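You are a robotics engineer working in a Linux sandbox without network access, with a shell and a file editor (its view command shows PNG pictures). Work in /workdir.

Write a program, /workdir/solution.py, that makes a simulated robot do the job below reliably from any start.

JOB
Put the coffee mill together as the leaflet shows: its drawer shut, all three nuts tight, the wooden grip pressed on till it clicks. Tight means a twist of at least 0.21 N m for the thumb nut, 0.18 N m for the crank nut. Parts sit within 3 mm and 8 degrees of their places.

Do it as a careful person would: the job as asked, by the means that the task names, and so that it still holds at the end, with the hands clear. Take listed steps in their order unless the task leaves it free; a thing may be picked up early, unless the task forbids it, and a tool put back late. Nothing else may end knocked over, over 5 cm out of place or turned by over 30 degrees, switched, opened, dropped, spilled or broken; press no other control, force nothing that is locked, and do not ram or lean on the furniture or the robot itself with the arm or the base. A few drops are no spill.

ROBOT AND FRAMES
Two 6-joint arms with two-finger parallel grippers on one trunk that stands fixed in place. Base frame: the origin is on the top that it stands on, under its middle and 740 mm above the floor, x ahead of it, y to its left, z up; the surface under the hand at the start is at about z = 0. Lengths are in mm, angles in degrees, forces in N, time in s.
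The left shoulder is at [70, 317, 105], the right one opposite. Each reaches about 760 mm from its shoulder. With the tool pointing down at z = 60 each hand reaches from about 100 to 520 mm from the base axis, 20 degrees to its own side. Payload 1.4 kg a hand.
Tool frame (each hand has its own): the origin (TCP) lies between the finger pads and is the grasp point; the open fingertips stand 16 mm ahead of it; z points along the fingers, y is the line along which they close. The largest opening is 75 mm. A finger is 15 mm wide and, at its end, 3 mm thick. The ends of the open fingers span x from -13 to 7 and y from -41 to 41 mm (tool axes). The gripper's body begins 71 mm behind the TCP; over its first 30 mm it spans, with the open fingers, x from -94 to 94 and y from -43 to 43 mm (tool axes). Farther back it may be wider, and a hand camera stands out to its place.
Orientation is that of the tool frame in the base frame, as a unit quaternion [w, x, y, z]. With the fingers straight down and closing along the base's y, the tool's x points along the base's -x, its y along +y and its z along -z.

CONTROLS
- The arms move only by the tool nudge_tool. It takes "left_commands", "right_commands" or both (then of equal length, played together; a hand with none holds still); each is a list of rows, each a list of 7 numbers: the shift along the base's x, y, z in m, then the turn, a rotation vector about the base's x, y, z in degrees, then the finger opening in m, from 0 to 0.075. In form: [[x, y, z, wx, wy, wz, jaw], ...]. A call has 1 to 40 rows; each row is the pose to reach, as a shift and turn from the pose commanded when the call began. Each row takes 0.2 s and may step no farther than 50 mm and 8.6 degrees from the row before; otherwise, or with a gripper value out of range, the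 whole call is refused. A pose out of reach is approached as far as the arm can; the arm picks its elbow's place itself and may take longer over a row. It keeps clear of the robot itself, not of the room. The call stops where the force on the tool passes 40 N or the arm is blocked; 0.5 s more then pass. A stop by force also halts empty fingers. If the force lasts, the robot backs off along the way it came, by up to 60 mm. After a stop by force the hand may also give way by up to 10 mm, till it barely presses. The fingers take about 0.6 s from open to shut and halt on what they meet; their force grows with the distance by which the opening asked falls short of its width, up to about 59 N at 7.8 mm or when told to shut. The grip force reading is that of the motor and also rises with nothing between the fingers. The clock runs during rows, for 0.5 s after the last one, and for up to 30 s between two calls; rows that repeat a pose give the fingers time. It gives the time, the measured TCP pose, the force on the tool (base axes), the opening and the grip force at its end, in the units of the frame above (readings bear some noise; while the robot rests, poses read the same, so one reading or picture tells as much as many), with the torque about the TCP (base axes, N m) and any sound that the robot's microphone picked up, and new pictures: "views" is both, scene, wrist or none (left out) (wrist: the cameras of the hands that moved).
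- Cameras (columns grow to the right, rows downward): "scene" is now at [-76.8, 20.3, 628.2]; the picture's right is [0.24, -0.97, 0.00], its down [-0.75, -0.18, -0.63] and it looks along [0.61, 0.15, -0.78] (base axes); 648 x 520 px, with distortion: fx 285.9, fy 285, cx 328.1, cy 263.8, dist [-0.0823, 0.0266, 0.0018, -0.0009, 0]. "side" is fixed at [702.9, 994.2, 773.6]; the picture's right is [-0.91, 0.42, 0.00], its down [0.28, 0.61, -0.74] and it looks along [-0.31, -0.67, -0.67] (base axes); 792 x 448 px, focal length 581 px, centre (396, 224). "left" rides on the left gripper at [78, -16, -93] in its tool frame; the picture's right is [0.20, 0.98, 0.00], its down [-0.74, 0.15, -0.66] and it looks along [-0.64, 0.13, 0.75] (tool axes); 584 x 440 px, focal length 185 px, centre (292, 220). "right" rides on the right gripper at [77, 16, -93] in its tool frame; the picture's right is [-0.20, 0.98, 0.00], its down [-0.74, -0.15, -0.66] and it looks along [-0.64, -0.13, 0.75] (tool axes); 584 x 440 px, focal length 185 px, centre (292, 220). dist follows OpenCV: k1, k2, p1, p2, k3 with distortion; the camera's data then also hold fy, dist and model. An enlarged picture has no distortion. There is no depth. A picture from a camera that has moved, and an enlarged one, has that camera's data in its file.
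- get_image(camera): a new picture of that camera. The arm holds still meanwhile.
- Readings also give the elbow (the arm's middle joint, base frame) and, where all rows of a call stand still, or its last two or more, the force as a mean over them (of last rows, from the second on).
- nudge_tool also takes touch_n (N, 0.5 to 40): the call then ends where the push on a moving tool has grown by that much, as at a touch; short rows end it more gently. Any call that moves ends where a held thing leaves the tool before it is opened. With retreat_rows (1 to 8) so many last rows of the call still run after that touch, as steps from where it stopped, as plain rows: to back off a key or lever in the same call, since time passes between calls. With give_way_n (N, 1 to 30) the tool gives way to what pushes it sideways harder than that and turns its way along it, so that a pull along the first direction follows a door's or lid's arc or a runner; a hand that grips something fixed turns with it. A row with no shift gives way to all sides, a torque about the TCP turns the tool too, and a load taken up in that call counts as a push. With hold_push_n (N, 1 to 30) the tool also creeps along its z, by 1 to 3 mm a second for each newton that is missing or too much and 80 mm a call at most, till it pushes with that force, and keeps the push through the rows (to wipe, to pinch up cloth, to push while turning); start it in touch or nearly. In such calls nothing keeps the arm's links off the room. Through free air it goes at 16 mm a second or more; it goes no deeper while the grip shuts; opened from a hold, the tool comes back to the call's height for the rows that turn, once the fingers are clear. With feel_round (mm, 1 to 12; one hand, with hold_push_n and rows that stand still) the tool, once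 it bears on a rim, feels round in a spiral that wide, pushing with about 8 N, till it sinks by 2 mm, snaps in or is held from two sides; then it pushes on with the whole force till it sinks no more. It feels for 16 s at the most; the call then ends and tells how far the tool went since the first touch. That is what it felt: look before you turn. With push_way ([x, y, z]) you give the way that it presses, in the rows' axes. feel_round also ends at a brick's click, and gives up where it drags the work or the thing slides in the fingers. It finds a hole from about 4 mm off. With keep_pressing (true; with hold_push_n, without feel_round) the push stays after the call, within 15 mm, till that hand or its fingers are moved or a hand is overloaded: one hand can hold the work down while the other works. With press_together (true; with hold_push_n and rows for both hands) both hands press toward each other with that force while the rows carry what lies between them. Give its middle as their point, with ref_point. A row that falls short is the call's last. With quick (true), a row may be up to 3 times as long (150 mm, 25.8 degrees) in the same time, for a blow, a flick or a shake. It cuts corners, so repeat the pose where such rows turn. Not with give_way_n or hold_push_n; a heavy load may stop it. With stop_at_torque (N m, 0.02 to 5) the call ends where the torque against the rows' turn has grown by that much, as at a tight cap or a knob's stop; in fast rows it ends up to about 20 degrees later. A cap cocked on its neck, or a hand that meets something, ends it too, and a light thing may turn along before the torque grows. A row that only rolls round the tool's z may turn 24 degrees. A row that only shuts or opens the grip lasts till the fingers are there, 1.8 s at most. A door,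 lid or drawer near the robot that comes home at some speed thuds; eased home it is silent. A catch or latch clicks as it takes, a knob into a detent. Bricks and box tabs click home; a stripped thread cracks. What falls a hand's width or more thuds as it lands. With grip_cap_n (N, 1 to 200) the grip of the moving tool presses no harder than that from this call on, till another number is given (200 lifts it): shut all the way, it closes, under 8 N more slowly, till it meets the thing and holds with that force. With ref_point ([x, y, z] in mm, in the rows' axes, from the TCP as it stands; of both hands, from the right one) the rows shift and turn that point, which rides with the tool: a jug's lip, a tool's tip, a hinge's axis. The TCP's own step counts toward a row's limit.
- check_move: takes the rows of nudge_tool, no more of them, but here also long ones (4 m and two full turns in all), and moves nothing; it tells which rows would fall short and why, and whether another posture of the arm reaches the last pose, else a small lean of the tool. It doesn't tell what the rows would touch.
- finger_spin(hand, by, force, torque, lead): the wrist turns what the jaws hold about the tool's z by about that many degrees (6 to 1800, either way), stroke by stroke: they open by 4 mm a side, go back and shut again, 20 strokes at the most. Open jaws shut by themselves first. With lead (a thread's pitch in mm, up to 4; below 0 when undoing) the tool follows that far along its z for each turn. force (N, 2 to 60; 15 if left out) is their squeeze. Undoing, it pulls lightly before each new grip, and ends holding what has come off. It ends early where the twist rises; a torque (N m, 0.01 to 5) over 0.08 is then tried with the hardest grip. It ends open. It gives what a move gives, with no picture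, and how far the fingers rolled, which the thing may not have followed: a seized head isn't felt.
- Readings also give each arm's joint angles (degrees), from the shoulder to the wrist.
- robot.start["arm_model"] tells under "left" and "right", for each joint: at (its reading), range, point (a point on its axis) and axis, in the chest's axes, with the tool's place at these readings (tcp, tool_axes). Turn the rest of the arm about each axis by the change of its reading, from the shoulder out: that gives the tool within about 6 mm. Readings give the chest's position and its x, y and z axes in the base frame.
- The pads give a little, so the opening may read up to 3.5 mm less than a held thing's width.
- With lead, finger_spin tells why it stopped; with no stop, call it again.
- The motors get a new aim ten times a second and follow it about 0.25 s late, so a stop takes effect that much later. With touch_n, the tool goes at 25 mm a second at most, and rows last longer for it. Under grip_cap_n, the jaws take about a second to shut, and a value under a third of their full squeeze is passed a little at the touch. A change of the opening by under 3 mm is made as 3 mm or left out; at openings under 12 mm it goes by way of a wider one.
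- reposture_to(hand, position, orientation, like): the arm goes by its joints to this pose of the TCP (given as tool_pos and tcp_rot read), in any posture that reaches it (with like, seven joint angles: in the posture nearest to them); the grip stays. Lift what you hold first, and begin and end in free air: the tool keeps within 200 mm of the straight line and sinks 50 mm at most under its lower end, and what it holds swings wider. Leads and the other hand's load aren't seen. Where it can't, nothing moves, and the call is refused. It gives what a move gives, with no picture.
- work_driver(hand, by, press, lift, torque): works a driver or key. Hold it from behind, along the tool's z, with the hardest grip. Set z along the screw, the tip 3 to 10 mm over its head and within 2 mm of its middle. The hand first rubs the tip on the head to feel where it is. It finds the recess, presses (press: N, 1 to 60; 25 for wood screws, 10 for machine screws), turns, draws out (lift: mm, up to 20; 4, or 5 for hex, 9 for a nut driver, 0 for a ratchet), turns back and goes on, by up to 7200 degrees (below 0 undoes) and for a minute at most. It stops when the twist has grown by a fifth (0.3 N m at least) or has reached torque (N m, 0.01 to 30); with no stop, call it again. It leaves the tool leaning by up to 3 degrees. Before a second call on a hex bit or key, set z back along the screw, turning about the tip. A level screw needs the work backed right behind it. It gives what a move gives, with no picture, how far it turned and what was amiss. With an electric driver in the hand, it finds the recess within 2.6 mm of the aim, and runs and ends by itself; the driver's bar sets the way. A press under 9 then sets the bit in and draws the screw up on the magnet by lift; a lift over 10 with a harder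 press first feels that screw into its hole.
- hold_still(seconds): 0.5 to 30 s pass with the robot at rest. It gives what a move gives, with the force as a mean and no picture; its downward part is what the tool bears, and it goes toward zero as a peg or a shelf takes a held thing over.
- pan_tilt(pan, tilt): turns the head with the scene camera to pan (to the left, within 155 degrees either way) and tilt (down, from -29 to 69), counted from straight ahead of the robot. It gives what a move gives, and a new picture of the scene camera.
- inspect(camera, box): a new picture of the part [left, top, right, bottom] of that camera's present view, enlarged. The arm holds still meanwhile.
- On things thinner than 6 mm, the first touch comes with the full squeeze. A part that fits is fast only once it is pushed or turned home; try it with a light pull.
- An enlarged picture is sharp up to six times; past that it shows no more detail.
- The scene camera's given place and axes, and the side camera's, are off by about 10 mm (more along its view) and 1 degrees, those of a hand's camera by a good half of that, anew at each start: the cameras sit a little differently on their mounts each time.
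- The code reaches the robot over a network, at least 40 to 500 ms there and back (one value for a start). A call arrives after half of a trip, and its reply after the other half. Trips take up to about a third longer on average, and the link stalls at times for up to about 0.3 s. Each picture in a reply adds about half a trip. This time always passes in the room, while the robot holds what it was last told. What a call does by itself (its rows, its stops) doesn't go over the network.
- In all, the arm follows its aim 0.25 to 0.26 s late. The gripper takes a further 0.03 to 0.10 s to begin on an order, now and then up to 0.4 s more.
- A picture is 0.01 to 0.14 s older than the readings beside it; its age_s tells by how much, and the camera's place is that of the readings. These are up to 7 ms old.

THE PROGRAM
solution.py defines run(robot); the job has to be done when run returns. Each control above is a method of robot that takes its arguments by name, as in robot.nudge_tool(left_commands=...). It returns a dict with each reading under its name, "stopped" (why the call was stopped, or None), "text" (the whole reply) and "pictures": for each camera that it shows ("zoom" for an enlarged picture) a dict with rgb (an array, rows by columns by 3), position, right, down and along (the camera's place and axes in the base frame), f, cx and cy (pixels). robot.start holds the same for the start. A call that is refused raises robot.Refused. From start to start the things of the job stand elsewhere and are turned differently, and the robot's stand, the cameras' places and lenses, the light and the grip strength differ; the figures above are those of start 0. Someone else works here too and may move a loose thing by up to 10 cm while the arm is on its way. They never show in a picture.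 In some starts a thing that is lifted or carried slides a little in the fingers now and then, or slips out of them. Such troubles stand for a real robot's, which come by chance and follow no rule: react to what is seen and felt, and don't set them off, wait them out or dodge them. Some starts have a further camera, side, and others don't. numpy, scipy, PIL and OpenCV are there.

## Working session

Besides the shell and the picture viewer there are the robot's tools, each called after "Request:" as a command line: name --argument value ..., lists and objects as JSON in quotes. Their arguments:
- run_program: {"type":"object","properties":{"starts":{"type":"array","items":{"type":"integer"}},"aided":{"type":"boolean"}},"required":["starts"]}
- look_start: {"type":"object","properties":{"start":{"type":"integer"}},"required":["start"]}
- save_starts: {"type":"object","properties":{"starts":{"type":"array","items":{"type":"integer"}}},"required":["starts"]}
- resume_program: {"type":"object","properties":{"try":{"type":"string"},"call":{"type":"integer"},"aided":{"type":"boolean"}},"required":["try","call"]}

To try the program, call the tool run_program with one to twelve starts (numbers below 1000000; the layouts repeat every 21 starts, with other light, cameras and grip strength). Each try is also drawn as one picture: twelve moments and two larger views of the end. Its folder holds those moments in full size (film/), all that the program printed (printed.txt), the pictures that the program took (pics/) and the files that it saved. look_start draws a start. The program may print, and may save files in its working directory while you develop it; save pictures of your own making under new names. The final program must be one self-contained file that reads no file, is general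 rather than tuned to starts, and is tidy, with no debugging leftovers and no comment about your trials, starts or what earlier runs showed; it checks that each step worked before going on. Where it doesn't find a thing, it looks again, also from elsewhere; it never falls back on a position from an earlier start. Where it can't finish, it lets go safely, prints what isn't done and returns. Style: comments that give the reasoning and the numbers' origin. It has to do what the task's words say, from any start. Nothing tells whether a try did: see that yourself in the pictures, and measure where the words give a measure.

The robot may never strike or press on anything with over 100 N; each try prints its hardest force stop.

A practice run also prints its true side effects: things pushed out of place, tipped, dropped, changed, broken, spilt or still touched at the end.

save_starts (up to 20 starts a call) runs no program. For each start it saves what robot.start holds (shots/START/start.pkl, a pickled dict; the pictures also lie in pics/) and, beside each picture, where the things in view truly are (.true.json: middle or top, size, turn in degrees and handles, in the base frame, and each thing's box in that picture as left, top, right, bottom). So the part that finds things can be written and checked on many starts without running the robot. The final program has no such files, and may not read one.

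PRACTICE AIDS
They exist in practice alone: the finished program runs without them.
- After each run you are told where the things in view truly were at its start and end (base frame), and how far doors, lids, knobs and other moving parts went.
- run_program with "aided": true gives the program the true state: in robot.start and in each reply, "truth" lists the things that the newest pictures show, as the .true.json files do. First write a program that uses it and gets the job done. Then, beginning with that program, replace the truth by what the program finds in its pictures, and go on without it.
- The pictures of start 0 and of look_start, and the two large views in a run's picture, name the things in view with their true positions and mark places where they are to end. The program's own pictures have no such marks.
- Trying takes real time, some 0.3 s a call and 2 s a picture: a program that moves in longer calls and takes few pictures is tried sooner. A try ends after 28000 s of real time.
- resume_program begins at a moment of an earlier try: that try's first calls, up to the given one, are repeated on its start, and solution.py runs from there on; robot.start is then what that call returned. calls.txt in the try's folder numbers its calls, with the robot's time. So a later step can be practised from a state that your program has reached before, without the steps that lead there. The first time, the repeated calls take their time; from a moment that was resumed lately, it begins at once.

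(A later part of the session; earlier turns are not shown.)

```bash
cd /workdir && cat src/k_plan.py
```

```text
# --------------------------------------------------------------------------------------
# Planning: which arm, which grasp, from which side; and what has to make way first.
# --------------------------------------------------------------------------------------

class Way:
    """One way to do something. `goal` is the pose of the thing to which the grasp applies;
    `balls` is the room that the arm needs, and `blockers` are the loose things in it. The tool's
    pose at the work is `tool`; the `tight` poses lie so near the robot that they may be barred."""

    def __init__(self, side, grasp, goal, score, balls, blockers, tool=None, tight=()):
        self.side, self.grasp, self.goal, self.tool, self.tight = side, grasp, goal, tool, list(tight)
        self.score, self.balls, self.blockers = score, balls, blockers
        self.extra = self.helper = self.turn = None


def ranked(ways):
    return sorted(filter(None, ways), key=lambda way: -way.score)


def best(ways):
    return next(iter(ranked(ways)), None)


class Judge:
    """Rates runs of tool poses. Fixed things rule a run out; loose ones only cost, since they can be moved.
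    `mill` stands for the case and its parts, when the question is about another place or stage."""

    def __init__(self, bench, skip=(), mill=None):
        things = [thing for thing in bench.things if thing not in skip and not thing.holder]
        fixed = [thing.blocks() for thing in things if not thing.loose and (mill is None or thing.seat is None and thing.kind is not CASE)]
        self.rooms = {side: Room(side, bench.bearings.mount(side)[:3, 3], fixed + (mill or []), None, bench.surroundings()) for side in SIDES}
        loose = [(thing, block) for thing in things if thing.loose for block in thing.blocks()]
        self.shunned = bench.shunned
        self.owners, self.blocks = [thing for thing, _ in loose], np.reshape([block for _, block in loose], (-1, 9))

    def in_the_way(self, balls):
        """The loose things within 5 mm of these balls, and the clearance of the rest."""
        near = np.nonzero(blocks_near(self.blocks, balls))[0]
        gaps = gaps_to(self.blocks[near], balls).min(0)
        return list(dict.fromkeys(self.owners[k] for k in near[gaps < 5])), gaps[gaps >= 5].min(initial=99)

    def rate(self, side, grasp, goal, poses, gap=None, load=None, margin=2):
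        """The way through these poses, or None. A load counts at the first of them."""
        joints = []
        for T in poses:
            q = solve_arm(side, T)
            if q is None or (q < JOINT_LOW + 1).any() or (q > JOINT_HIGH - 1).any():
                return None
            joints.append(q)
        cost = grasp.cost + sum(cost for name, P, cost in self.shunned if name == side and any(
            norm(P[:3, 3] - T[:3, 3]) < 25 and apart(P, T)[1] < 10 for T in poses))
        if cost == math.inf:
            return None
        room, swept, clear = self.rooms[side], [], 12.0
        for q in joints:
            swept.append(room.balls(q, grasp.opening if gap is None else gap, None if swept else load))
            gaps = room.gaps(q, swept[-1])
            # The fingers have to come close; only the rest of the arm earns by its clearance.
            clear = min(clear, gaps[:FINGERS.start].min(), gaps[FINGERS.stop:].min())
            if clear < margin or gaps[FINGERS].min() < -0.5:
                return None
        crowding = [room.crowding(balls) for balls in swept]
        swept, joints = np.vstack(swept), np.array(joints)
        blockers, rest = self.in_the_way(swept)
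        spare = min((joints - JOINT_LOW).min(), (JOINT_HIGH - joints).min(), 20)
        # Within 20 mm of the robot, the controller bars about every other pose.
        cost += 0.15 * max(crowding) + 0.5 * max(max(crowding) - 35, 0) + 20 * len(blockers)
        score = min(clear, rest) + 0.4 * spare - 0.03 * np.abs(joints[0, 4:]).sum() - cost
        return Way(side, grasp, goal, score, swept, blockers, poses[0], itertools.compress(poses, crowding))

    def picks(self, kind, T, side, grasp):
        """The ways to take a thing at T with this arm and grasp, best first."""
        if norm(T[:2, 3] - ARM_FOOT[side][:2]) > 860:
            return []
        ways = []
        for turn in likes(kind, T):
            tool = T @ turn @ grasp.tool
            poses = [tool, backed_off(tool, 40)] + [shifted(tool, 40 * Z)] * (kind is SPINDLE)
            ways.append(self.rate(side, grasp, T @ turn, poses))
        return ranked(ways)


def longest_arc(ways):
    """The longest unbroken run among ways that go once round, 10 degrees apart; 120 degrees are enough."""
    runs = [list(itertools.takewhile(bool, (ways + ways)[k:k + 13])) for k in range(len(ways))]
    return max(runs, key=lambda run: (len(run), sum(way.score for way in run)))


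class Planner(Survey):
    def fitting_ways(self, kind, C, seats=None, crank=0.0):
        """For each arm and grasp, the best way to put a part on."""
        fitting, judge = FITTINGS[kind], Judge(self, mill=mill_blocks(C, kind, crank))
        seats = seats or [seat_of(kind, crank) @ turn for turn in likes(kind)]
        heights = [fitting.hover - fitting.seat, fitting.gates[-1] - fitting.seat, fitting.release - fitting.seat]
        return ranked(best(judge.rate(side, grasp, seat, [shifted(C @ seat @ grasp.tool, h * Z) for h in heights], grasp.width + 10) for seat in seats)
                      for side in SIDES for grasp in GRASPS[kind])

    def facings(self, kind, C, side, grasp, judge, stud=0.0):
        """The ways to hold a nut, from all sides in the order in which it is turned."""
        fitting = FITTINGS[kind]
        seats = [seat_of(kind, stud=stud) @ flat(0, 0, -turn) for turn in range(0, 360, 10)]
        return [judge.rate(side, grasp, seat, [shifted(C @ seat @ grasp.tool, h * Z) for h in (0, fitting.release - fitting.seat + 4)], grasp.width + 10)
                for seat in seats]

    def stroke_way(self, kind, C, judge, arc):
        """The way to put a nut on in the middle of an arc and to turn it through that; `extra` is its span."""
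        if len(arc) < 5:
            return None
        span, grasp, fitting = 10 * (len(arc) - 1), arc[0].grasp, FITTINGS[kind]
        goal = arc[0].goal @ flat(0, 0, -span / 2)
        way = judge.rate(arc[0].side, grasp, goal, [shifted(C @ goal @ grasp.tool, (fitting.hover - fitting.seat) * Z)], grasp.width + 10)
        if way:
            way.extra, way.score = span, np.mean([each.score for each in arc]) + span / 6
            way.tool, way.tight = arc[len(arc) // 2].tool, way.tight + arc[0].tight + arc[-1].tight
            way.balls = np.vstack([way.balls] + [each.balls for each in arc[::2]])
            way.blockers = judge.in_the_way(way.balls)[0]
        return way

    def thumb_nut_ways(self, C, stud):
        judge = Judge(self, mill=mill_blocks(C, THUMB_NUT))
        return ranked(self.stroke_way(THUMB_NUT, C, judge, longest_arc(self.facings(THUMB_NUT, C, side, grasp, judge, stud)))
                      for side in SIDES for grasp in GRASPS[THUMB_NUT])

    def crank_grasp_ways(self, C, crank, grasps, before):
        """Ways to come at the crank's pin or grip along the fingers."""
        judge, P = Judge(self, mill=mill_blocks(C, before, crank)), C @ seat_of(CRANK, crank)
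        return ranked(judge.rate(side, grasp, P, [P @ grasp.tool, P @ grasp.tool @ pose((0, 0, -40))], max(grasp.opening, 34))
                      for side in SIDES for grasp in grasps)

    def crank_nut_ways(self, C, crank):
        """The spindle would turn along, so the other hand has to hold the crank's pin: that is each way's `helper`."""
        judge, helpers, ways = Judge(self, mill=mill_blocks(C, CRANK_NUT, crank)), self.crank_grasp_ways(C, crank, PIN_GRASPS, CRANK_NUT), []
        for side, grasp in itertools.product(SIDES, GRASPS[CRANK_NUT][4:]):
            around = self.facings(CRANK_NUT, C, side, grasp, judge)
            arcs = [(longest_arc([way if way and least_gap(way.balls[::3], helper.balls[::2]) > 22 else None for way in around]), helper)
                    for helper in helpers if helper.side != side and any(around)]
            for arc, helper in sorted(arcs, key=lambda pair: -3 * len(pair[0]) - pair[1].score)[:2]:
                way = self.stroke_way(CRANK_NUT, C, judge, arc)
                if way:
                    way.helper, way.score = helper, way.score + helper.score / 2
                    ways.append(way)
        return ranked(ways)

    def grip_ways(self, C, crank):
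        """The ways to put the grip on its pin; none unless it can be squeezed home there as well."""
        return self.crank_grasp_ways(C, crank, SQUEEZES, None) and self.fitting_ways(GRIP, C, crank=crank)

    def drawer_ways(self, C):
        """The drawer is set on the plinth and pushed in till `extra` mm are left and the fingers near the case."""
        judge, ways = Judge(self, [self.the(DRAWER)], mill_blocks(C, DRAWER)), []
        for side, grasp in itertools.product(SIDES, GRASPS[DRAWER]):
            load = balls_of(DRAWER)
            load[:, :3] = apply(inv(grasp.tool), load[:, :3])
            for left in (34, 48, 60, 72):
                start, end = (C @ DRAWER_SEAT @ pose((0, -out, 0)) @ grasp.tool for out in (104, left))
                way = judge.rate(side, grasp, DRAWER_SEAT, [shifted(start, 4 * Z), shifted(start, 30 * Z), end, backed_off(end, 35)], grasp.width + 10, load)
                if way:
                    way.extra, way.score = left, way.score - left / 12
                    ways.append(way)
                    break
        return ranked(ways)

    def shutting_ways(self, C, left):
        built = self.the(BURR).seat is not None
        judge = Judge(self, [self.the(DRAWER)], None if built else mill_blocks(C, DRAWER))
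        ends = [C @ DRAWER_SEAT @ pose((0, -out, 0)) for out in (left + 6, 0)]
        return ranked(judge.rate(side, grasp, DRAWER_SEAT, [T for end in ends for T in (end @ grasp.tool, backed_off(end @ grasp.tool, 35))])
                      for side in SIDES for grasp in DRAWER_SHUTS)

    def suits_drawer(self, C):
        return bool(self.shutting_ways(C, 72) and self.drawer_ways(C))

    def crank_span(self, C, crank):
        """By how much a stroke could turn the crank nut with the crank pointing that way; 0 unless the grip can follow."""
        return max((way.extra for way in self.grip_ways(C, crank) and self.crank_nut_ways(C, crank)), default=0)

    def suits_mill(self, C, span, cranks):
        """Whether every later step could be done with the case at C, the nuts turned by `span`
        degrees a stroke, and the crank pointing one of these ways."""
        spindle = self.the(SPINDLE)
        judge = Judge(self, [spindle])
        return (all(any(way.extra >= span for way in self.thumb_nut_ways(C, stud)) for stud in (-STUD_OUT, STUD_OUT))
                and any(self.crank_span(C, crank) >= span for crank in cranks)
                and any(judge.picks(SPINDLE, spindle.T, way.side, way.grasp) for way in self.fitting_ways(SPINDLE, C))
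                and all(self.fitting_ways(kind, C) for kind in (BURR, WASHER, HOPPER, LOCK_RING)))

    def case_move(self, suits):
        """The least troublesome slide of the case to a place that suits, or None."""
        C, judge = self.bearings.case(), Judge(self, mill=[])
        # Its outline with the drawer's knob, as balls that stand 12 mm out for the slide's wandering.
        rim = np.array([(x, y, 22) for x in np.linspace(-68, 68, 8) for y in np.linspace(-75, 54, 8) if abs(x) > 60 or not -70 < y < 50])
        fixed = np.vstack([judge.rooms["left"].solids, judge.rooms["left"].column, *self.surroundings()])
        options = []
        for dx, dy, turn in itertools.product(range(-210, 211, 35), range(-280, 281, 35), range(-150, 151, 25)):
            goal = flat(C[0, 3] + dx, C[1, 3] + dy, yaw_of(C) + turn)
            near, far = sorted(norm(goal[:2, 3] - foot[:2]) for foot in ARM_FOOT.values())
            if 230 < near < 440 and far < 740 and (dx or dy or turn):
                steps = [between(C, goal, share) for share in np.linspace(0, 1, 2 + int(math.hypot(dx, dy) / 30 + abs(turn) / 15))]
                balls = np.c_[np.vstack([apply(T, rim) for T in steps[1:]]), np.full(len(rim) * (len(steps) - 1), 22.0)]
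                if gaps_to(fixed, balls).min() > 0 and self.on_table(balls[:, :3]).min() > 30:
                    # A stud behind the hopper is hard to get at, so they should stand side by side as the arm sees them.
                    askew = abs(unit(min((goal[:3, 3] - foot for foot in ARM_FOOT.values()), key=norm)) @ goal[:3, 0])
                    # The farther hand has to reach the crank, which is hard if that points outward.
                    outward = max(abs(goal[1, 3]) - 100, 0) * (goal[1, 3] * goal[1, 0] > 0)
                    cost = (math.hypot(dx, dy) / 12 + abs(turn) / 8 + abs(near - 340) / 8 + 12 * askew + outward / 4
                            + 8 * len(judge.in_the_way(balls)[0]))
                    options.append((cost, steps, balls))
        refused = []
        for _, steps, balls in sorted(options, key=lambda option: option[0]):
            goal = steps[-1]
            if any(distance < 40 and angle < 20 for distance, angle in (apart(goal, T) for T in refused)):
                continue
            way = best(judge.rate(side, grasp, goal, [T @ grasp.tool for T in steps] + [shifted(T @ grasp.tool, 35 * Z) for T in (C, goal)])
                       for side in SIDES for grasp in CASE_GRASPS)
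            if way and suits(goal):
                way.balls = np.vstack([way.balls, balls])
                way.blockers = judge.in_the_way(way.balls)[0]
                return way
            refused += [goal] * bool(way)
            if len(refused) > 30:
                break
        return None

    def spots(self, thing, keep_out, sides):
        """Free places on the table, the handiest for these arms first."""
        radius = thing.kind.radius if tilt_of(thing.kind.stances[0]) < 20 else thing.kind.height / 2 + 4
        cells = np.array([(x, y, 10, radius) for x in range(-60, 700, 25) for y in range(-800, 801, 25)], float)
        cells = cells[self.on_table(cells) > radius + 35]
        blocks = [other.blocks() for other in self.things if other is not thing and not other.holder]
        blocks += [placed_blocks(POLE, np.eye(4)), *self.surroundings()] + [placed_blocks(FOOT, flat(*foot[:2])) for foot in ARM_FOOT.values()]
        free = gaps_to(np.vstack(blocks), cells).min(1)
        if keep_out is not None:
            low = keep_out[keep_out[:, 2] - keep_out[:, 3] < thing.kind.height + 15]
            gaps = np.linalg.norm(cells[:, None, :2] - low[:, :2], axis=2) - low[:, 3]
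            free = np.minimum(free, gaps.min(1, initial=999) - radius + 8)
        reaches = np.array([np.linalg.norm(cells[:, :2] - ARM_FOOT[side][:2], axis=1) for side in sides])
        cost = (np.maximum(np.abs(reaches - 370) - 70, 0).sum(0) + 0.15 * np.linalg.norm(cells[:, :2] - thing.middle[:2], axis=1) - 2 * np.minimum(free, 60)
                + 2 * np.maximum(170 - np.linalg.norm(cells[:, :2] - self.the(CASE).middle[:2], axis=1), 0))
        taken = []
        for k in np.argsort(cost):
            if free[k] > 20 and reaches.max(0)[k] < 660 and all(norm(cells[k, :2] - before) > 45 for before in taken):
                taken.append(cells[k, :2])
                yield cells[k, :2]

    def put_aside_way(self, thing, holds, wanted=(), keep_out=None):
        """How to put a thing down so that one of the wanted ways can take it from there. `holds` are the
        ways in which it can be picked up now. Gives the hold and the put, or None."""
        kind, judge, found = thing.kind, Judge(self, [thing]), []
        stance = kind.stances[0]
        stance = pose(-apply(stance, kind.middle) * (1, 1, 0)) @ stance
        for sides in dict.fromkeys(frozenset([hold.side] + [way.side for way in wanted[:1]]) for hold in holds):
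            feasible = 0
            for spot in itertools.islice(self.spots(thing, keep_out, sides), 30):
                onward, count = {}, len(found)
                for hold, yaw in itertools.product([hold for hold in holds if hold.side in sides], ROUND):
                    T = flat(*spot, yaw) @ stance
                    put = judge.rate(hold.side, hold.grasp, T, [T @ hold.grasp.tool, backed_off(T @ hold.grasp.tool, 40)])
                    if put and not put.blockers:
                        key = yaw % (kind.period or 1) if tilt_of(stance) < 20 else yaw
                        if key not in onward:
                            onward[key] = max((pick.score + way.score for way in wanted for pick in judge.picks(kind, T, way.side, way.grasp)[:1]
                                               if not pick.blockers), default=None if wanted else 0)
                        if onward[key] is not None:
                            found.append((hold.score + put.score + onward[key] - feasible, hold, put))
                feasible += len(found) > count
                if feasible == 4:
                    break
        return max(found, key=lambda option: option[0])[1:] if found else None

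    def rake_way(self, thing):
        """With the hand rolled over, the camera no longer limits the lean and the arm reaches some 40 mm
        farther. A corner of the shut fingers then drops into a hole and draws the thing in by `extra`."""
        judge, ways = Judge(self, [thing]), []
        for side, (hole, radius), roll, lean, short in itertools.product(SIDES, HOOKS.get(thing.kind, ()), (-55, 55, -65, 65, -80, 80), range(40, 73), (0, 1.5, 3)):
            hole = apply(thing.T, hole)
            if norm(hole - ARM_FOOT[side]) < 600:
                continue
            outward = unit((hole - ARM_FOOT[side]) * (1, 1, 0))
            R = tool_rot(heading(outward), lean) @ rz(roll)
            corner = min(TIP_CORNERS @ R.T, key=lambda point: point[2])
            tool = pose(hole + (max(9 - radius, -radius / 3) - short) * outward - 0.4 * radius * Z - corner, R)
            lane = np.array([(*(thing.middle - share * outward)[:2], 10, thing.kind.radius) for share in (15, 30)])
            way = judge.rate(side, Grasp(0, inv(thing.T) @ tool, lean / 2 + 4 * short + 3 * (abs(roll) < 60), 0), thing.T, [tool, backed_off(tool, 30), shifted(tool, -35 * outward)], margin=0)
            if way:
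                way.extra, way.balls = -35 * outward, np.vstack([way.balls, lane])
                way.blockers = judge.in_the_way(way.balls)[0]
                ways.append(way)
        return best(ways)

    def push_way(self, thing):
        """A thing that lies too near the robot or the leaflet to be gripped is pushed out by `extra`.
        The shut fingertips meet it at its foot, so that it doesn't tip; the hand may stand any way."""
        judge, own, ways = Judge(self, [thing]), thing.blocks(), []
        fixed, hand = np.vstack([judge.rooms["left"].solids, judge.rooms["left"].column]), hand_balls(0, vec(78, 0, -93))
        for direction in map(along, range(0, 360, 20)):
            lane = np.array([(*(thing.middle + share * direction)[:2], 14, 0) for share in range(-100, 46)])
            rooms, start = gaps_to(fixed, lane[100:]).min(1), lane[:100][gaps_to(own, lane[:100] * (1, 1, 0.3, 1)).min(1) > 9][-1]
            if rooms[-1] < rooms[0] + 6 or rooms.min() < rooms[0] - 2 or self.on_table(lane[-1]) < 40:
                continue
            for facing, lean, roll in itertools.product(range(0, 360, 30), (10, 30, 50, 65), (0, 90, 180, 270)):
                R = tool_rot(facing, lean) @ rz(roll)
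                tool = pose(vec(*start[:2], 3) - R @ FINGER_TIP * (1, 1, 0) - (TIP_CORNERS @ R[2]).min() * Z, R)
                balls = np.vstack([np.c_[apply(T, hand[:, :3]), hand[:, 3]] for T in (tool, shifted(tool, 8 * Z), backed_off(tool, 20))])
                gaps, touching = (gaps_to(own, placed).min(1) for placed in (balls, balls[:len(hand)] + (*7 * direction, 0)))
                if gaps.min() < 2 or (balls[:len(hand)][touching < 0, 2] > 12).any():
                    continue
                for side in SIDES:
                    way = judge.rate(side, Grasp(0, inv(thing.T) @ tool, 0, 0), thing.T,
                                     [tool, backed_off(tool, 30), shifted(tool, 45 * direction), backed_off(shifted(tool, 45 * direction), 30)])
                    if way:
                        way.extra, way.balls = 45 * direction, np.vstack([way.balls, lane[115::15] + (0, 0, 0, thing.kind.radius)])
                        way.blockers = judge.in_the_way(way.balls)[0]
                        way.score += (rooms[-1] - rooms[0]) / 3
                        ways.append(way)
        return best(ways)

    def swing_way(self, crank, turn, grasps, before):
        """The hold that takes the crank farthest through a turn; `extra` is the tool's poses on the way."""
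        C, ways = self.bearings.case(), []
        marks = np.linspace(0, turn, math.ceil(abs(turn) / 12) + 1)[1:]
        judges = [Judge(self, mill=mill_blocks(C, before, crank + mark)) for mark in marks]
        for start, share in itertools.product(self.crank_grasp_ways(C, crank, grasps, before)[:40], (0, 0.7)):
            way = Way(start.side, start.grasp, start.goal, start.score, start.balls, [], start.tool, start.tight)
            way.extra = []
            for mark, judge in zip(marks, judges):
                # The pin turns between the pads, so the hand needn't turn all the way with the crank.
                P = C @ seat_of(CRANK, crank + mark)
                tool = turned(P @ start.grasp.tool, (share - 1) * mark * Z, apply(P, (CRANK_THROW, 0, 0)))
                step = judge.rate(start.side, start.grasp, P, [tool, tool @ pose((0, 0, -30))], 40)
                if not step or step.blockers:
                    break
                way.extra.append(tool)
                way.tight += step.tight[:1]
                way.score, way.balls, way.turn = way.score + 10, np.vstack([way.balls, step.balls]), mark
            ways += [way] * bool(way.extra)
        return best(ways)
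```

```bash
cd /workdir && cat src/m_mill.py
```

```text
# --------------------------------------------------------------------------------------
# Putting the mill together. Each step may be begun again after any trouble.
# --------------------------------------------------------------------------------------

class Thread:
    """A nut runs down freely for about `turns` turns. It is then tightened to `torque` N m."""

    def __init__(self, pitch, turns, torque):
        self.pitch, self.turns, self.torque = pitch, turns, torque


# Over 0.55 N m a thumb nut would turn the case. The crank nut takes up to 0.25 just to level the crank.
THREADS = {THUMB_NUT: Thread(1.25, 6.1, 0.30), CRANK_NUT: Thread(1.0, 6.4, 0.33)}


class Mill(Hands):
    def seated(self, kind, stud=None):
        """The part of this kind that is on the mill, or on that stud; else None."""
        return next((thing for thing in self.things if thing.kind is kind and thing.seat is not None
                     and (stud is None or thing.seat[0, 3] * stud > 0)), None)

    @property
    def crank(self):
        """The way that the crank points, in the case's frame."""
        return yaw_of(self.the(CRANK).seat)

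    def feel_in(self, arm, P):
        """Lower the held part to where it is let go; P is its pose when seated. The wrist is too soft
        to slide a part about, so it is dabbed down where the hole most likely is, and each miss rules
        out what lies around. Gives P as it was felt."""
        kind, fitting = arm.held.kind, FITTINGS[arm.held.kind]
        ticks = np.arange(-20, 21) * 0.35
        grid = np.stack(np.meshgrid(ticks, ticks, 0, indexing="ij"), -1)[:, :, 0]
        offsets, higher = grid @ rz(heading(arm.T[:3, 1]) - 90).T, 0.0

        def tool(P, height):
            return shifted(P, (height + higher - fitting.seat) * Z) @ inv(arm.hold)

        def height():
            return arm.held.T[2, 3] - P[2, 3] + fitting.seat - higher

        for gate in fitting.gates:
            # The pads leave less doubt across the fingers than along them.
            belief = (1 + ((grid / (4.5 if kind is SPINDLE else 3, 1.8, 1)) ** 2).sum(2)) ** -3
            floor = max(gate - 7, fitting.release)
            for dab, twist in enumerate(itertools.cycle(fitting.twists if gate == fitting.gates[-1] else (0,))):
                landed = offsets.reshape(-1, 3)[ndimage.gaussian_filter(belief, fitting.capture / 0.7).argmax()]
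                aim = shifted(P, landed) @ flat(0, 0, twist)
                if dab or gate == fitting.gates[0]:
                    # Coming from above, the joints have taken up their play before the last step.
                    arm.line(tool(aim, gate + 8), tool(aim, gate + 3), speed=40, rest=1)
                    self.settle(arm, tool(aim, gate + 3), max(0.5, fitting.capture / 2.5), 3)
                    landed = (arm.held.T - P)[:3, 3] * (1, 1, 0)
                if self.sink(arm, tool(aim, gate - 3)):
                    self.sink(arm, tool(aim, floor))
                self.check_grip(arm)
                if height() < floor + 2.2:
                    break
                if dab == 17:
                    raise Trouble(f"the {kind.name} doesn't go on")
                belief *= 1 - 0.85 * np.exp(-(((offsets - landed) ** 2).sum(2) / fitting.capture ** 2) ** 2)
                higher = min(higher + max(height() - gate, 0), 4)
                arm.line(tool(aim, gate + 5), speed=40)
            P = aim
        if floor > fitting.release:
            self.sink(arm, tool(P, fitting.release), 40)
        # A ring that binds in the fingers' hold runs down once it is let go; lifting it would pull the spindle out.
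        if height() > fitting.release + 3 and kind not in (WASHER, CONE, SLEEVE, GRIND_RING, LOCK_RING):
            raise Trouble(f"the {kind.name} sticks on its way")
        return P

    def rise(self, arm, by):
        arm.trim()
        while by > 5 and slack(arm.side, shifted(arm.aimed, by * Z)) < -3:
            by -= 3
        arm.line(shifted(arm.aimed, max(by, 1) * Z), speed=70, rest=1)

    def put_on(self, kind, find_ways):
        """Fetch a part, put it on and open the fingers. Gives the way in which that was done."""
        way, fitting = self.fetch(kind, find_ways), FITTINGS[kind]
        arm = self.arms[way.side]
        self.travel(arm, shifted(self.bearings.case() @ way.goal, (fitting.hover - fitting.seat) * Z) @ inv(arm.hold))
        arm.trim()
        self.check_hold(arm)
        if not self.find_case(arm.side):
            self.find_case("scene")
        P = self.bearings.case() @ way.goal
        if kind is SPINDLE:
            self.sight_tilt(arm)
        top = self.sight_spindle(arm.side) if kind in (CRANK, CRANK_NUT) else None
        if top is not None:
            P = pose(top + (fitting.seat - SPINDLE_TOP) * Z, P[:3, :3])
        if kind is GRIP:
            self.sight_crank(arm.side)
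            P = pose(apply(self.the(CRANK).T, (CRANK_THROW, 0, 10)), P[:3, :3])
        try:
            P = inv(self.bearings.case()) @ self.feel_in(arm, P)
        except Trouble:
            self.rise(arm, fitting.hover - arm.held.T[2, 3])
            raise
        # A nut rests where its thread begins, and the grip where it begins to bind.
        self.let_go(arm, shifted(P, (fitting.release - fitting.seat) * Z) if kind in (*THREADS, GRIP) else pose(way.goal[:3, 3], P[:3, :3]))
        return way

    def fit(self, kind, find_ways=None):
        """Put on a part that needs no fastening, and see that it has got to its seat."""
        fitting = FITTINGS[kind]
        if not self.seated(kind):
            arm = self.arms[self.put_on(kind, find_ways or (lambda: self.fitting_ways(kind, self.bearings.case()))).side]
            self.rise(arm, fitting.hover - fitting.release)
            self.check_seat(self.seated(kind), arm)

    def check_seat(self, thing, arm):
        """See a part on its seat. Unseen it may just be hidden, unless it turns up on the table."""
        if self.sight_seated(thing, arm.side, (1, 1, 2), (1, 1, 2)):
            return
        self.park(arm)
        if self.sight_seated(thing, "scene", (1, 1, 2), (1, 1, 2)):
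            return
        thing.unsure = True
        self.search("scene", (thing.kind,), toppled=True)
        for other in [other for other in self.things if other.faint and other.loose]:
            self.confirm(other)
        thing.unsure = thing.kind not in self.missing()
        if thing.unsure:
            self.things.remove(thing)
            raise Trouble(f"the {thing.kind.name} has fallen off")

    def fit_crank(self):
        """Of the four ways in which it fits the spindle's square, the leaflet's is liked best,
        provided that the nut and the grip can then be put on."""
        C, first = self.bearings.case(), yaw_of(self.the(SPINDLE).seat)
        spans = {crank: self.crank_span(C, crank) for crank in wrap(first + np.arange(0, 360, 90))}
        worth = {crank: span / 4 + (span >= 50) * (100 + 100 * (abs(crank) < 45)) for crank, span in spans.items()}

        def find_ways():
            ways = []
            for crank, bonus in worth.items():
                for way in self.fitting_ways(CRANK, self.bearings.case(), [seat_of(CRANK, crank)]):
                    way.score += bonus
                    ways.append(way)
            return ranked(ways)

        self.fit(CRANK, find_ways)

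    def set_crank(self, seat):
        grip = self.seated(GRIP)
        if grip:
            grip.seat = seat @ inv(self.the(CRANK).seat) @ grip.seat
        self.the(CRANK).seat = seat

    def sight_crank(self, name):
        """It turns freely, and droops by some 4 degrees until its nut is tight."""
        for turn in (5, 20):
            fit = self.sight_seated(self.the(CRANK), name, 1.0, (2, 2, turn))
            if fit:
                self.set_crank(inv(self.bearings.case()) @ fit.T)
                return True
        return False

    def reach_crank(self, way):
        """Bring the open fingers around the crank's pin or grip. Gives the arm."""
        arm, point, self.under_way = self.arms[way.side], way.grasp.tool[:3, 3], way
        T = way.goal @ way.grasp.tool
        self.travel(arm, T @ pose((0, 0, -40)), max(way.grasp.opening, 34))
        self.sight_crank(arm.side)
        moved = apply(self.the(CRANK).T, point) - T[:3, 3]
        if norm(moved) > 18:
            raise Trouble("the crank has turned")
        self.come_in(arm, shifted(T, moved), shifted(T, moved) @ pose((0, 0, -25)))
        return arm

    def leave_crank(self, arm, opening):
        arm.grip(max(opening, 34))
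        arm.line(arm.aimed @ pose((0, 0, -35)), speed=70, rest=1)
        arm.trim()

    def swing_crank(self, goals, before):
        """Turn the crank till it points the nearest of these ways."""
        for _ in range(8):
            turns = sorted((wrap(goal - self.crank) for goal in goals), key=abs)
            if abs(turns[0]) < 4:
                return
            grasps = KNOB_GRASPS if self.seated(GRIP) else PIN_GRASPS
            way = next(filter(None, (self.swing_way(self.crank, turn, grasps, before) for turn in turns)), None)
            if way is None:
                break
            self.begin(way)
            arm = self.reach_crank(way)
            self.close_on(arm, way.grasp, CRANK.name, arm.aimed @ pose((0, 0, -35)))
            droop = (arm.aimed - way.goal @ way.grasp.tool)[2, 3] * Z
            try:
                arm.line(*(shifted(T, droop) for T in way.extra), speed=70, rest=1)
                self.set_crank(flat(0, 0, way.turn) @ self.the(CRANK).seat)
            finally:
                self.leave_crank(arm, way.grasp.opening)
            self.sight_crank(arm.side)
        raise Trouble("the crank can't be turned to where it is wanted")

    def square_up(self, arm, way):
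        """Bring the held pin to where it should be, which also stands the spindle upright."""
        C = self.bearings.case()
        seat = seat_of(CRANK, yaw_of(inv(C) @ way.goal))
        T = shifted(arm.aimed, (C @ seat @ way.grasp.tool - arm.aimed)[:3, 3] * (1, 1, 0))
        arm.line(T, speed=20, rest=1)
        self.set_crank(seat)

    def screw(self, nut, way, helper=None):
        """Turn a nut clockwise, stroke by stroke, till it is tight. The open fingers are around it."""
        arm, thread, fitting = self.arms[way.side], THREADS[nut.kind], FITTINGS[nut.kind]
        width, end = way.grasp.width, way.extra / 2
        P, angle, stalled = pose(nut.T[:3, 3], (self.bearings.case() @ way.goal)[:3, :3]), 0.0, False

        def arc(first, last, step):
            # The hand sinks with the thread, and bears down by up to 0.7 mm more so that the thread takes.
            turns = np.linspace(first, last, math.ceil(abs(last - first) / step) + 1)
            return [arm.command_for(P @ flat(0, 0, turn, (turn - end) / way.extra * (sinking + 0.7)) @ way.grasp.tool) for turn in turns]

        limit = nut.turned + 360 * (thread.turns + 3)
        while nut.turned < limit:
            sinking = min(thread.pitch * way.extra / 360, P[2, 3] - fitting.seat)
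            arm.play([arm.aim] * 2 + arc(angle, end, 17)[1:] + arc(end, end, 1), width + 9, quick=True)
            arm.trim(0.7)
            back, jaws = arc(end, end, 1) * 3, [width + 9, width - 9, width - 9]
            if nut.turned + way.extra < 360 * (thread.turns - 0.8):
                forth, tight = arc(end, -end, 15)[1:], False
                arm.play(back + forth, jaws + [width - 9] * len(forth), quick=True)
            else:
                # A stop comes 0.25 s late, in which the torque grows by 0.016 N m a degree; so these strokes are slow.
                arm.play(back, jaws, quick=True)
                tight = bool(arm.play(arc(end, end - 36, 3)[1:] if stalled else arc(end, -end, 7)[1:], stop_at_torque=thread.torque)["stopped"])
            if abs(arm.gap - width + 1) > 3.5:
                raise Trouble(f"the fingers lost the {nut.kind.name}")
            angle = yaw_of(inv(P) @ arm.T @ inv(way.grasp.tool))
            nut.turned += end - angle
            self.stroked(nut, arm, helper, tight, angle)
            # It is tight when a fresh grip can't take it any farther either.
            if tight and stalled:
                return
            stalled = tight
            # Where the nut has drawn the hand, there its axis lies.
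            P = shifted(P, 0.4 * (arm.T - arm.aimed)[:3, 3] * (1, 1, 0) - sinking * (end - angle) / way.extra * Z)
            nut.seat[2, 3] = P[2, 3]
            # The nut levels the crank, which lifts its pin; the other hand goes along.
            if helper and abs((helper.T - helper.aimed)[2, 3]) > 1.2:
                helper.play([shifted(helper.aim, (helper.T - helper.aimed)[2, 3] * Z)])
        raise Trouble(f"the {nut.kind.name} doesn't get tight")

    def stroked(self, *a):
        pass

    def fasten(self, kind, find_ways, stud=None):
        """Put a nut on and tighten it."""
        def middle():
            return pose(self.seated(kind, stud).T[:3, 3], (self.bearings.case() @ way.goal)[:3, :3]) @ way.grasp.tool

        if self.seated(kind, stud):
            way = best(find_ways())
            if way is None or way.blockers:
                raise Trouble(f"no hand can turn the {kind.name}")
            arm, T = self.begin(way), middle()
            self.travel(arm, shifted(T, 22 * Z), way.grasp.opening)
            self.come_in(arm, T, shifted(T, 12 * Z))
        else:
            way = self.put_on(kind, find_ways)
        arm, nut, helper = self.arms[way.side], self.seated(kind, stud), None
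        try:
            if way.helper:
                helper = self.reach_crank(way.helper)
                self.close_on(helper, way.helper.grasp, CRANK.name, helper.aimed @ pose((0, 0, -35)))
                self.square_up(helper, way.helper)
                nut.seat[:2, 3] = 0
            self.under_way = way
            self.screw(nut, way, helper)
        finally:
            arm.trim()
            arm.grip(way.grasp.width + 10)
            arm.line(middle(), speed=200)
            self.rise(arm, 24)
            if helper and helper.jaw == 0:
                self.leave_crank(helper, 34)
        nut.seat[2, 3] = FITTINGS[kind].seat
        self.check_seat(nut, arm)

    def fasten_thumb_nut(self, stud):
        self.fasten(THUMB_NUT, lambda: self.thumb_nut_ways(self.bearings.case(), stud), stud)

    def turn_crank_till(self, suits, before):
        """Swing the crank, unless it points a way that suits already."""
        if not suits(self.crank):
            nearest = sorted(self.crank + np.arange(-165, 181, 15), key=lambda crank: abs(crank - self.crank))
            # A way suits only with 15 degrees to spare, since the swing isn't exact.
            goals = list(itertools.islice((crank for crank in nearest if suits(crank) and suits(crank + 15 * np.sign(crank - self.crank))), 1))
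            if goals:
                self.swing_crank([goals[0] + 7 * np.sign(goals[0] - self.crank)], before)

    def fasten_crank_nut(self):
        def find_ways(crank=None):
            # The nut's twist takes the crank some 2 degrees along, in spite of the hand that holds it.
            square = self.crank - wrap(self.crank - 2, 90)
            cranks = [crank] if crank is not None else [square] * (abs(square - self.crank) < 10) + [self.crank]
            return next(filter(None, (self.crank_nut_ways(self.bearings.case(), crank) for crank in cranks)), [])

        self.sight_crank("scene")
        if not any(arm.held for arm in self.arms.values()):
            self.turn_crank_till(find_ways, CRANK_NUT)
        self.fasten(CRANK_NUT, find_ways)

    def fit_grip(self):
        """The soft wrist can't press it on, so the jaws squeeze it down against the crank's underside."""
        self.sight_crank("scene")
        if not self.seated(GRIP):
            if not any(arm.held for arm in self.arms.values()):
                self.turn_crank_till(lambda crank: self.grip_ways(self.bearings.case(), crank), GRIP)
            arm = self.arms[self.put_on(GRIP, lambda: self.grip_ways(self.bearings.case(), self.crank)).side]
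            self.rise(arm, 30)
        way = best(self.crank_grasp_ways(self.bearings.case(), self.crank, SQUEEZES, None))
        if way is None:
            raise Trouble("no hand can press the grip on")
        self.begin(way)
        arm = self.reach_crank(way)
        try:
            clicked = re.search("click|snap", arm.play([arm.aim] * 5, 0)["text"])
            height = arm.gap
        finally:
            self.leave_crank(arm, 75)
        if not clicked and abs(height - way.grasp.width + 1) > 1.5:
            raise Trouble("the grip doesn't click home")
        self.the(GRIP).seat = seat_of(GRIP, self.crank)

    def insert_drawer(self):
        """Its back end is set on the plinth's ledge, which is level with the opening's floor, and pushed in."""
        if self.seated(DRAWER):
            return
        way = self.fetch(DRAWER, lambda: self.drawer_ways(self.bearings.case()))
        arm = self.arms[way.side]

        def tool(aside, out, up):
            return self.bearings.case() @ DRAWER_SEAT @ pose((aside, -out, up)) @ inv(arm.hold)

        self.travel(arm, tool(0, 104, 30))
        arm.trim()
        self.check_hold(arm)
        if not self.find_case(arm.side):
            self.find_case("scene")
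        # It may hang a little askew in the fingers, so the ledge is felt for.
        arm.line(tool(0, 104, 6), speed=40)
        self.sink(arm, tool(0, 104, -2))
        ledge = arm.held.T[2, 3] - DRAWER_SEAT[2, 3]
        # The opening leaves 2.8 mm on either side, and 4.6 above.
        for aside, up in ((0, 2), (2.5, 2), (-2.5, 2), (0, 4.5), (0, -0.5), (5, 2), (-5, 2)):
            up += ledge
            arm.line(tool(aside, 104, up + 2), tool(aside, 104, up), speed=40, rest=1)
            self.settle(arm, tool(aside, 104, up), 0.9, 2)
            for out in (90, 82, way.extra):
                T = tool(aside, out, up if out > 80 else max(up / 2, 0))
                arm.line(T, speed=35, rest=1)
                if abs((T - arm.T)[:3, 3] @ self.bearings.case()[:3, 1]) > 4.5:
                    break
            else:
                self.check_grip(arm)
                # More than half out, it tips over the plinth's edge till its back end meets the opening's top.
                self.let_go(arm, turned(DRAWER_SEAT @ pose((0, -way.extra, 0)), 4.5 * (way.extra > 50) * X, vec(0, -79.7, 14)))
                arm.line(backed_off(arm.aimed, 35), speed=70, rest=1)
                arm.trim()
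                return
            arm.line(tool(aside, 104, up + 1), speed=40)
        self.rise(arm, 30)
        raise Trouble("the drawer doesn't go in")

    def sight_drawer(self, *names):
        """Measure how far it stands out, with the first of these cameras that sees both it and the case."""
        drawer = self.the(DRAWER)
        for name in filter(self.find_case, names):
            for out in (4, 18):
                fit = self.sight_seated(drawer, name, (2, out, 1.2), (2, 0.3, 1.5))
                if fit:
                    drawer.seat = inv(self.bearings.case()) @ fit.T
                    return True
        return False

    @property
    def drawer_out(self):
        return (DRAWER_SEAT - self.the(DRAWER).seat)[1, 3]

    def shut_drawer(self):
        drawer = self.the(DRAWER)
        way = best(self.shutting_ways(self.bearings.case(), self.drawer_out))
        if way is None:
            raise Trouble("no hand can shut the drawer")
        for _ in range(4):
            if way.blockers:
                self.clear(way)
                way.blockers = Judge(self).in_the_way(way.balls)[0]
        arm, grasp = self.begin(way), way.grasp
        # Shut fingers come down 5 mm before the knob.
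        at_knob = pose((0, 0 if grasp.width else -5, 0)) @ grasp.tool
        self.travel(arm, backed_off(drawer.T @ at_knob, 35), grasp.opening)
        self.sight_drawer(arm.side, "scene")
        T, out = pose(apply(drawer.T, at_knob[:3, 3]), (self.bearings.case() @ at_knob)[:3, :3]), self.drawer_out
        self.come_in(arm, T, backed_off(T, 18))
        # It is lifted level first. 3 mm past its place takes up the joints' friction and doesn't yet move the case.
        level, near, home = (self.bearings.case() @ DRAWER_SEAT @ pose((0, -left, 1)) @ grasp.tool for left in (out, min(out, 6), -3))
        try:
            # A hard grip would wedge it in its opening, and push the case away.
            if grasp.width:
                self.close_on(arm, grasp, "drawer's knob", grip_cap_n=14)
            arm.line(level, near, speed=40)
            arm.line(home, speed=15, rest=2)
            drawer.seat = DRAWER_SEAT
        finally:
            arm.grip(grasp.opening, grip_cap_n=200)
            arm.line(backed_off(shifted(arm.T, -3 * self.bearings.case()[:3, 1]), 35), speed=60, rest=1)
        # Unseen, it counts as shut only if it was nearly so before this push.
        if self.drawer_out > 1.8 if self.sight_drawer(arm.side, "scene") else out > 5:
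            raise Trouble("the drawer isn't home")

    def check_drawer(self):
        self.park()
        if self.sight_drawer("scene") and self.drawer_out > 2.2:
            self.shut_drawer()

    def recover(self):
        """After a trouble: take fresh readings, and give up for lost what has left the fingers."""
        for arm in self.arms.values():
            arm.trim()
            arm.play([arm.aim])
            if arm.held and arm.gap < arm.grasp.width - 4.5:
                self.things.remove(arm.held)
                arm.held = None

    def insist(self, step, *arguments):
        """Try a step up to ten times; a move that the controller turned down counts a third.
        A way that went wrong is liked less after that."""
        troubles = bars = 0
        while True:
            self.under_way = None
            try:
                if troubles:
                    self.recover()
                if step != self.survey:
                    self.check_things()
                while True:
                    try:
                        return step(*arguments)
                    except Barred as bar:
                        self.troubled(bar)
                        bars += 1
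                        if bars > 60:
                            raise
            except Exception as trouble:        # a fit or a plan may also fail numerically, and work from the next picture
                print(f"Trouble: {trouble}")
                self.troubled(trouble)
                turned_down = "meet the robot" in str(trouble) and not isinstance(trouble, Barred)
                troubles += 1 / 3 if turned_down else 1
                if troubles >= 10:
                    raise
                if self.under_way:
                    self.shunned.append((self.under_way.side, self.under_way.tool, math.inf if self.under_way.tight and turned_down else 6))

    def troubled(self, trouble):
        pass

    def steps(self):
        def mill(span, cranks=(0,)):
            return lambda C: self.suits_mill(C, span, cranks)

        def both(C):
            return self.suits_drawer(C) and mill(70)(C)

        # A slide isn't exact, so it aims at something to spare. The leaflet has the crank over the right-hand thumb nut.
        other_cranks = (0, 90, 180, 270)
        return [("find the parts", self.survey),
                ("make way for the drawer", self.place_case, (both, self.suits_drawer)),
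                ("put the drawer in", self.insert_drawer),
                ("shut the drawer", self.shut_drawer),
                ("bring the case within reach", self.place_case, (mill(70), mill(50)), (mill(70, other_cranks), mill(50, other_cranks))),
                *((f"put the {kind.name} on", self.fit, kind) for kind in (BURR, SPINDLE, WASHER, CONE, SLEEVE, HOPPER)),
                ("tighten the first thumb nut", self.fasten_thumb_nut, -STUD_OUT),
                ("tighten the second thumb nut", self.fasten_thumb_nut, STUD_OUT),
                *((f"put the {kind.name} on", self.fit, kind) for kind in (COVER, GRIND_RING, LOCK_RING)),
                ("put the crank arm on", self.fit_crank),
                ("tighten the crank nut", self.fasten_crank_nut),
                ("press the wooden grip on", self.fit_grip),
                ("see that the drawer is still shut", self.check_drawer)]

    def stand_clear(self):
        """Put down whatever is held, and draw both hands back."""
        for arm in self.arms.values():
            try:
                self.recover()
                if arm.held:
                    self.put_away(arm)
                self.park(arm)
            except Exception as trouble:
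                print(f"The {arm.side} hand couldn't be cleared: {trouble}")


def run(robot):
    mill = Mill(robot)
    steps = mill.steps()
    try:
        while steps:
            mill.insist(*steps[0][1:])
            print("Done:", steps.pop(0)[0])
    except Exception:
        print("Not done:", "; ".join(step[0] for step in steps))
    mill.stand_clear()
```

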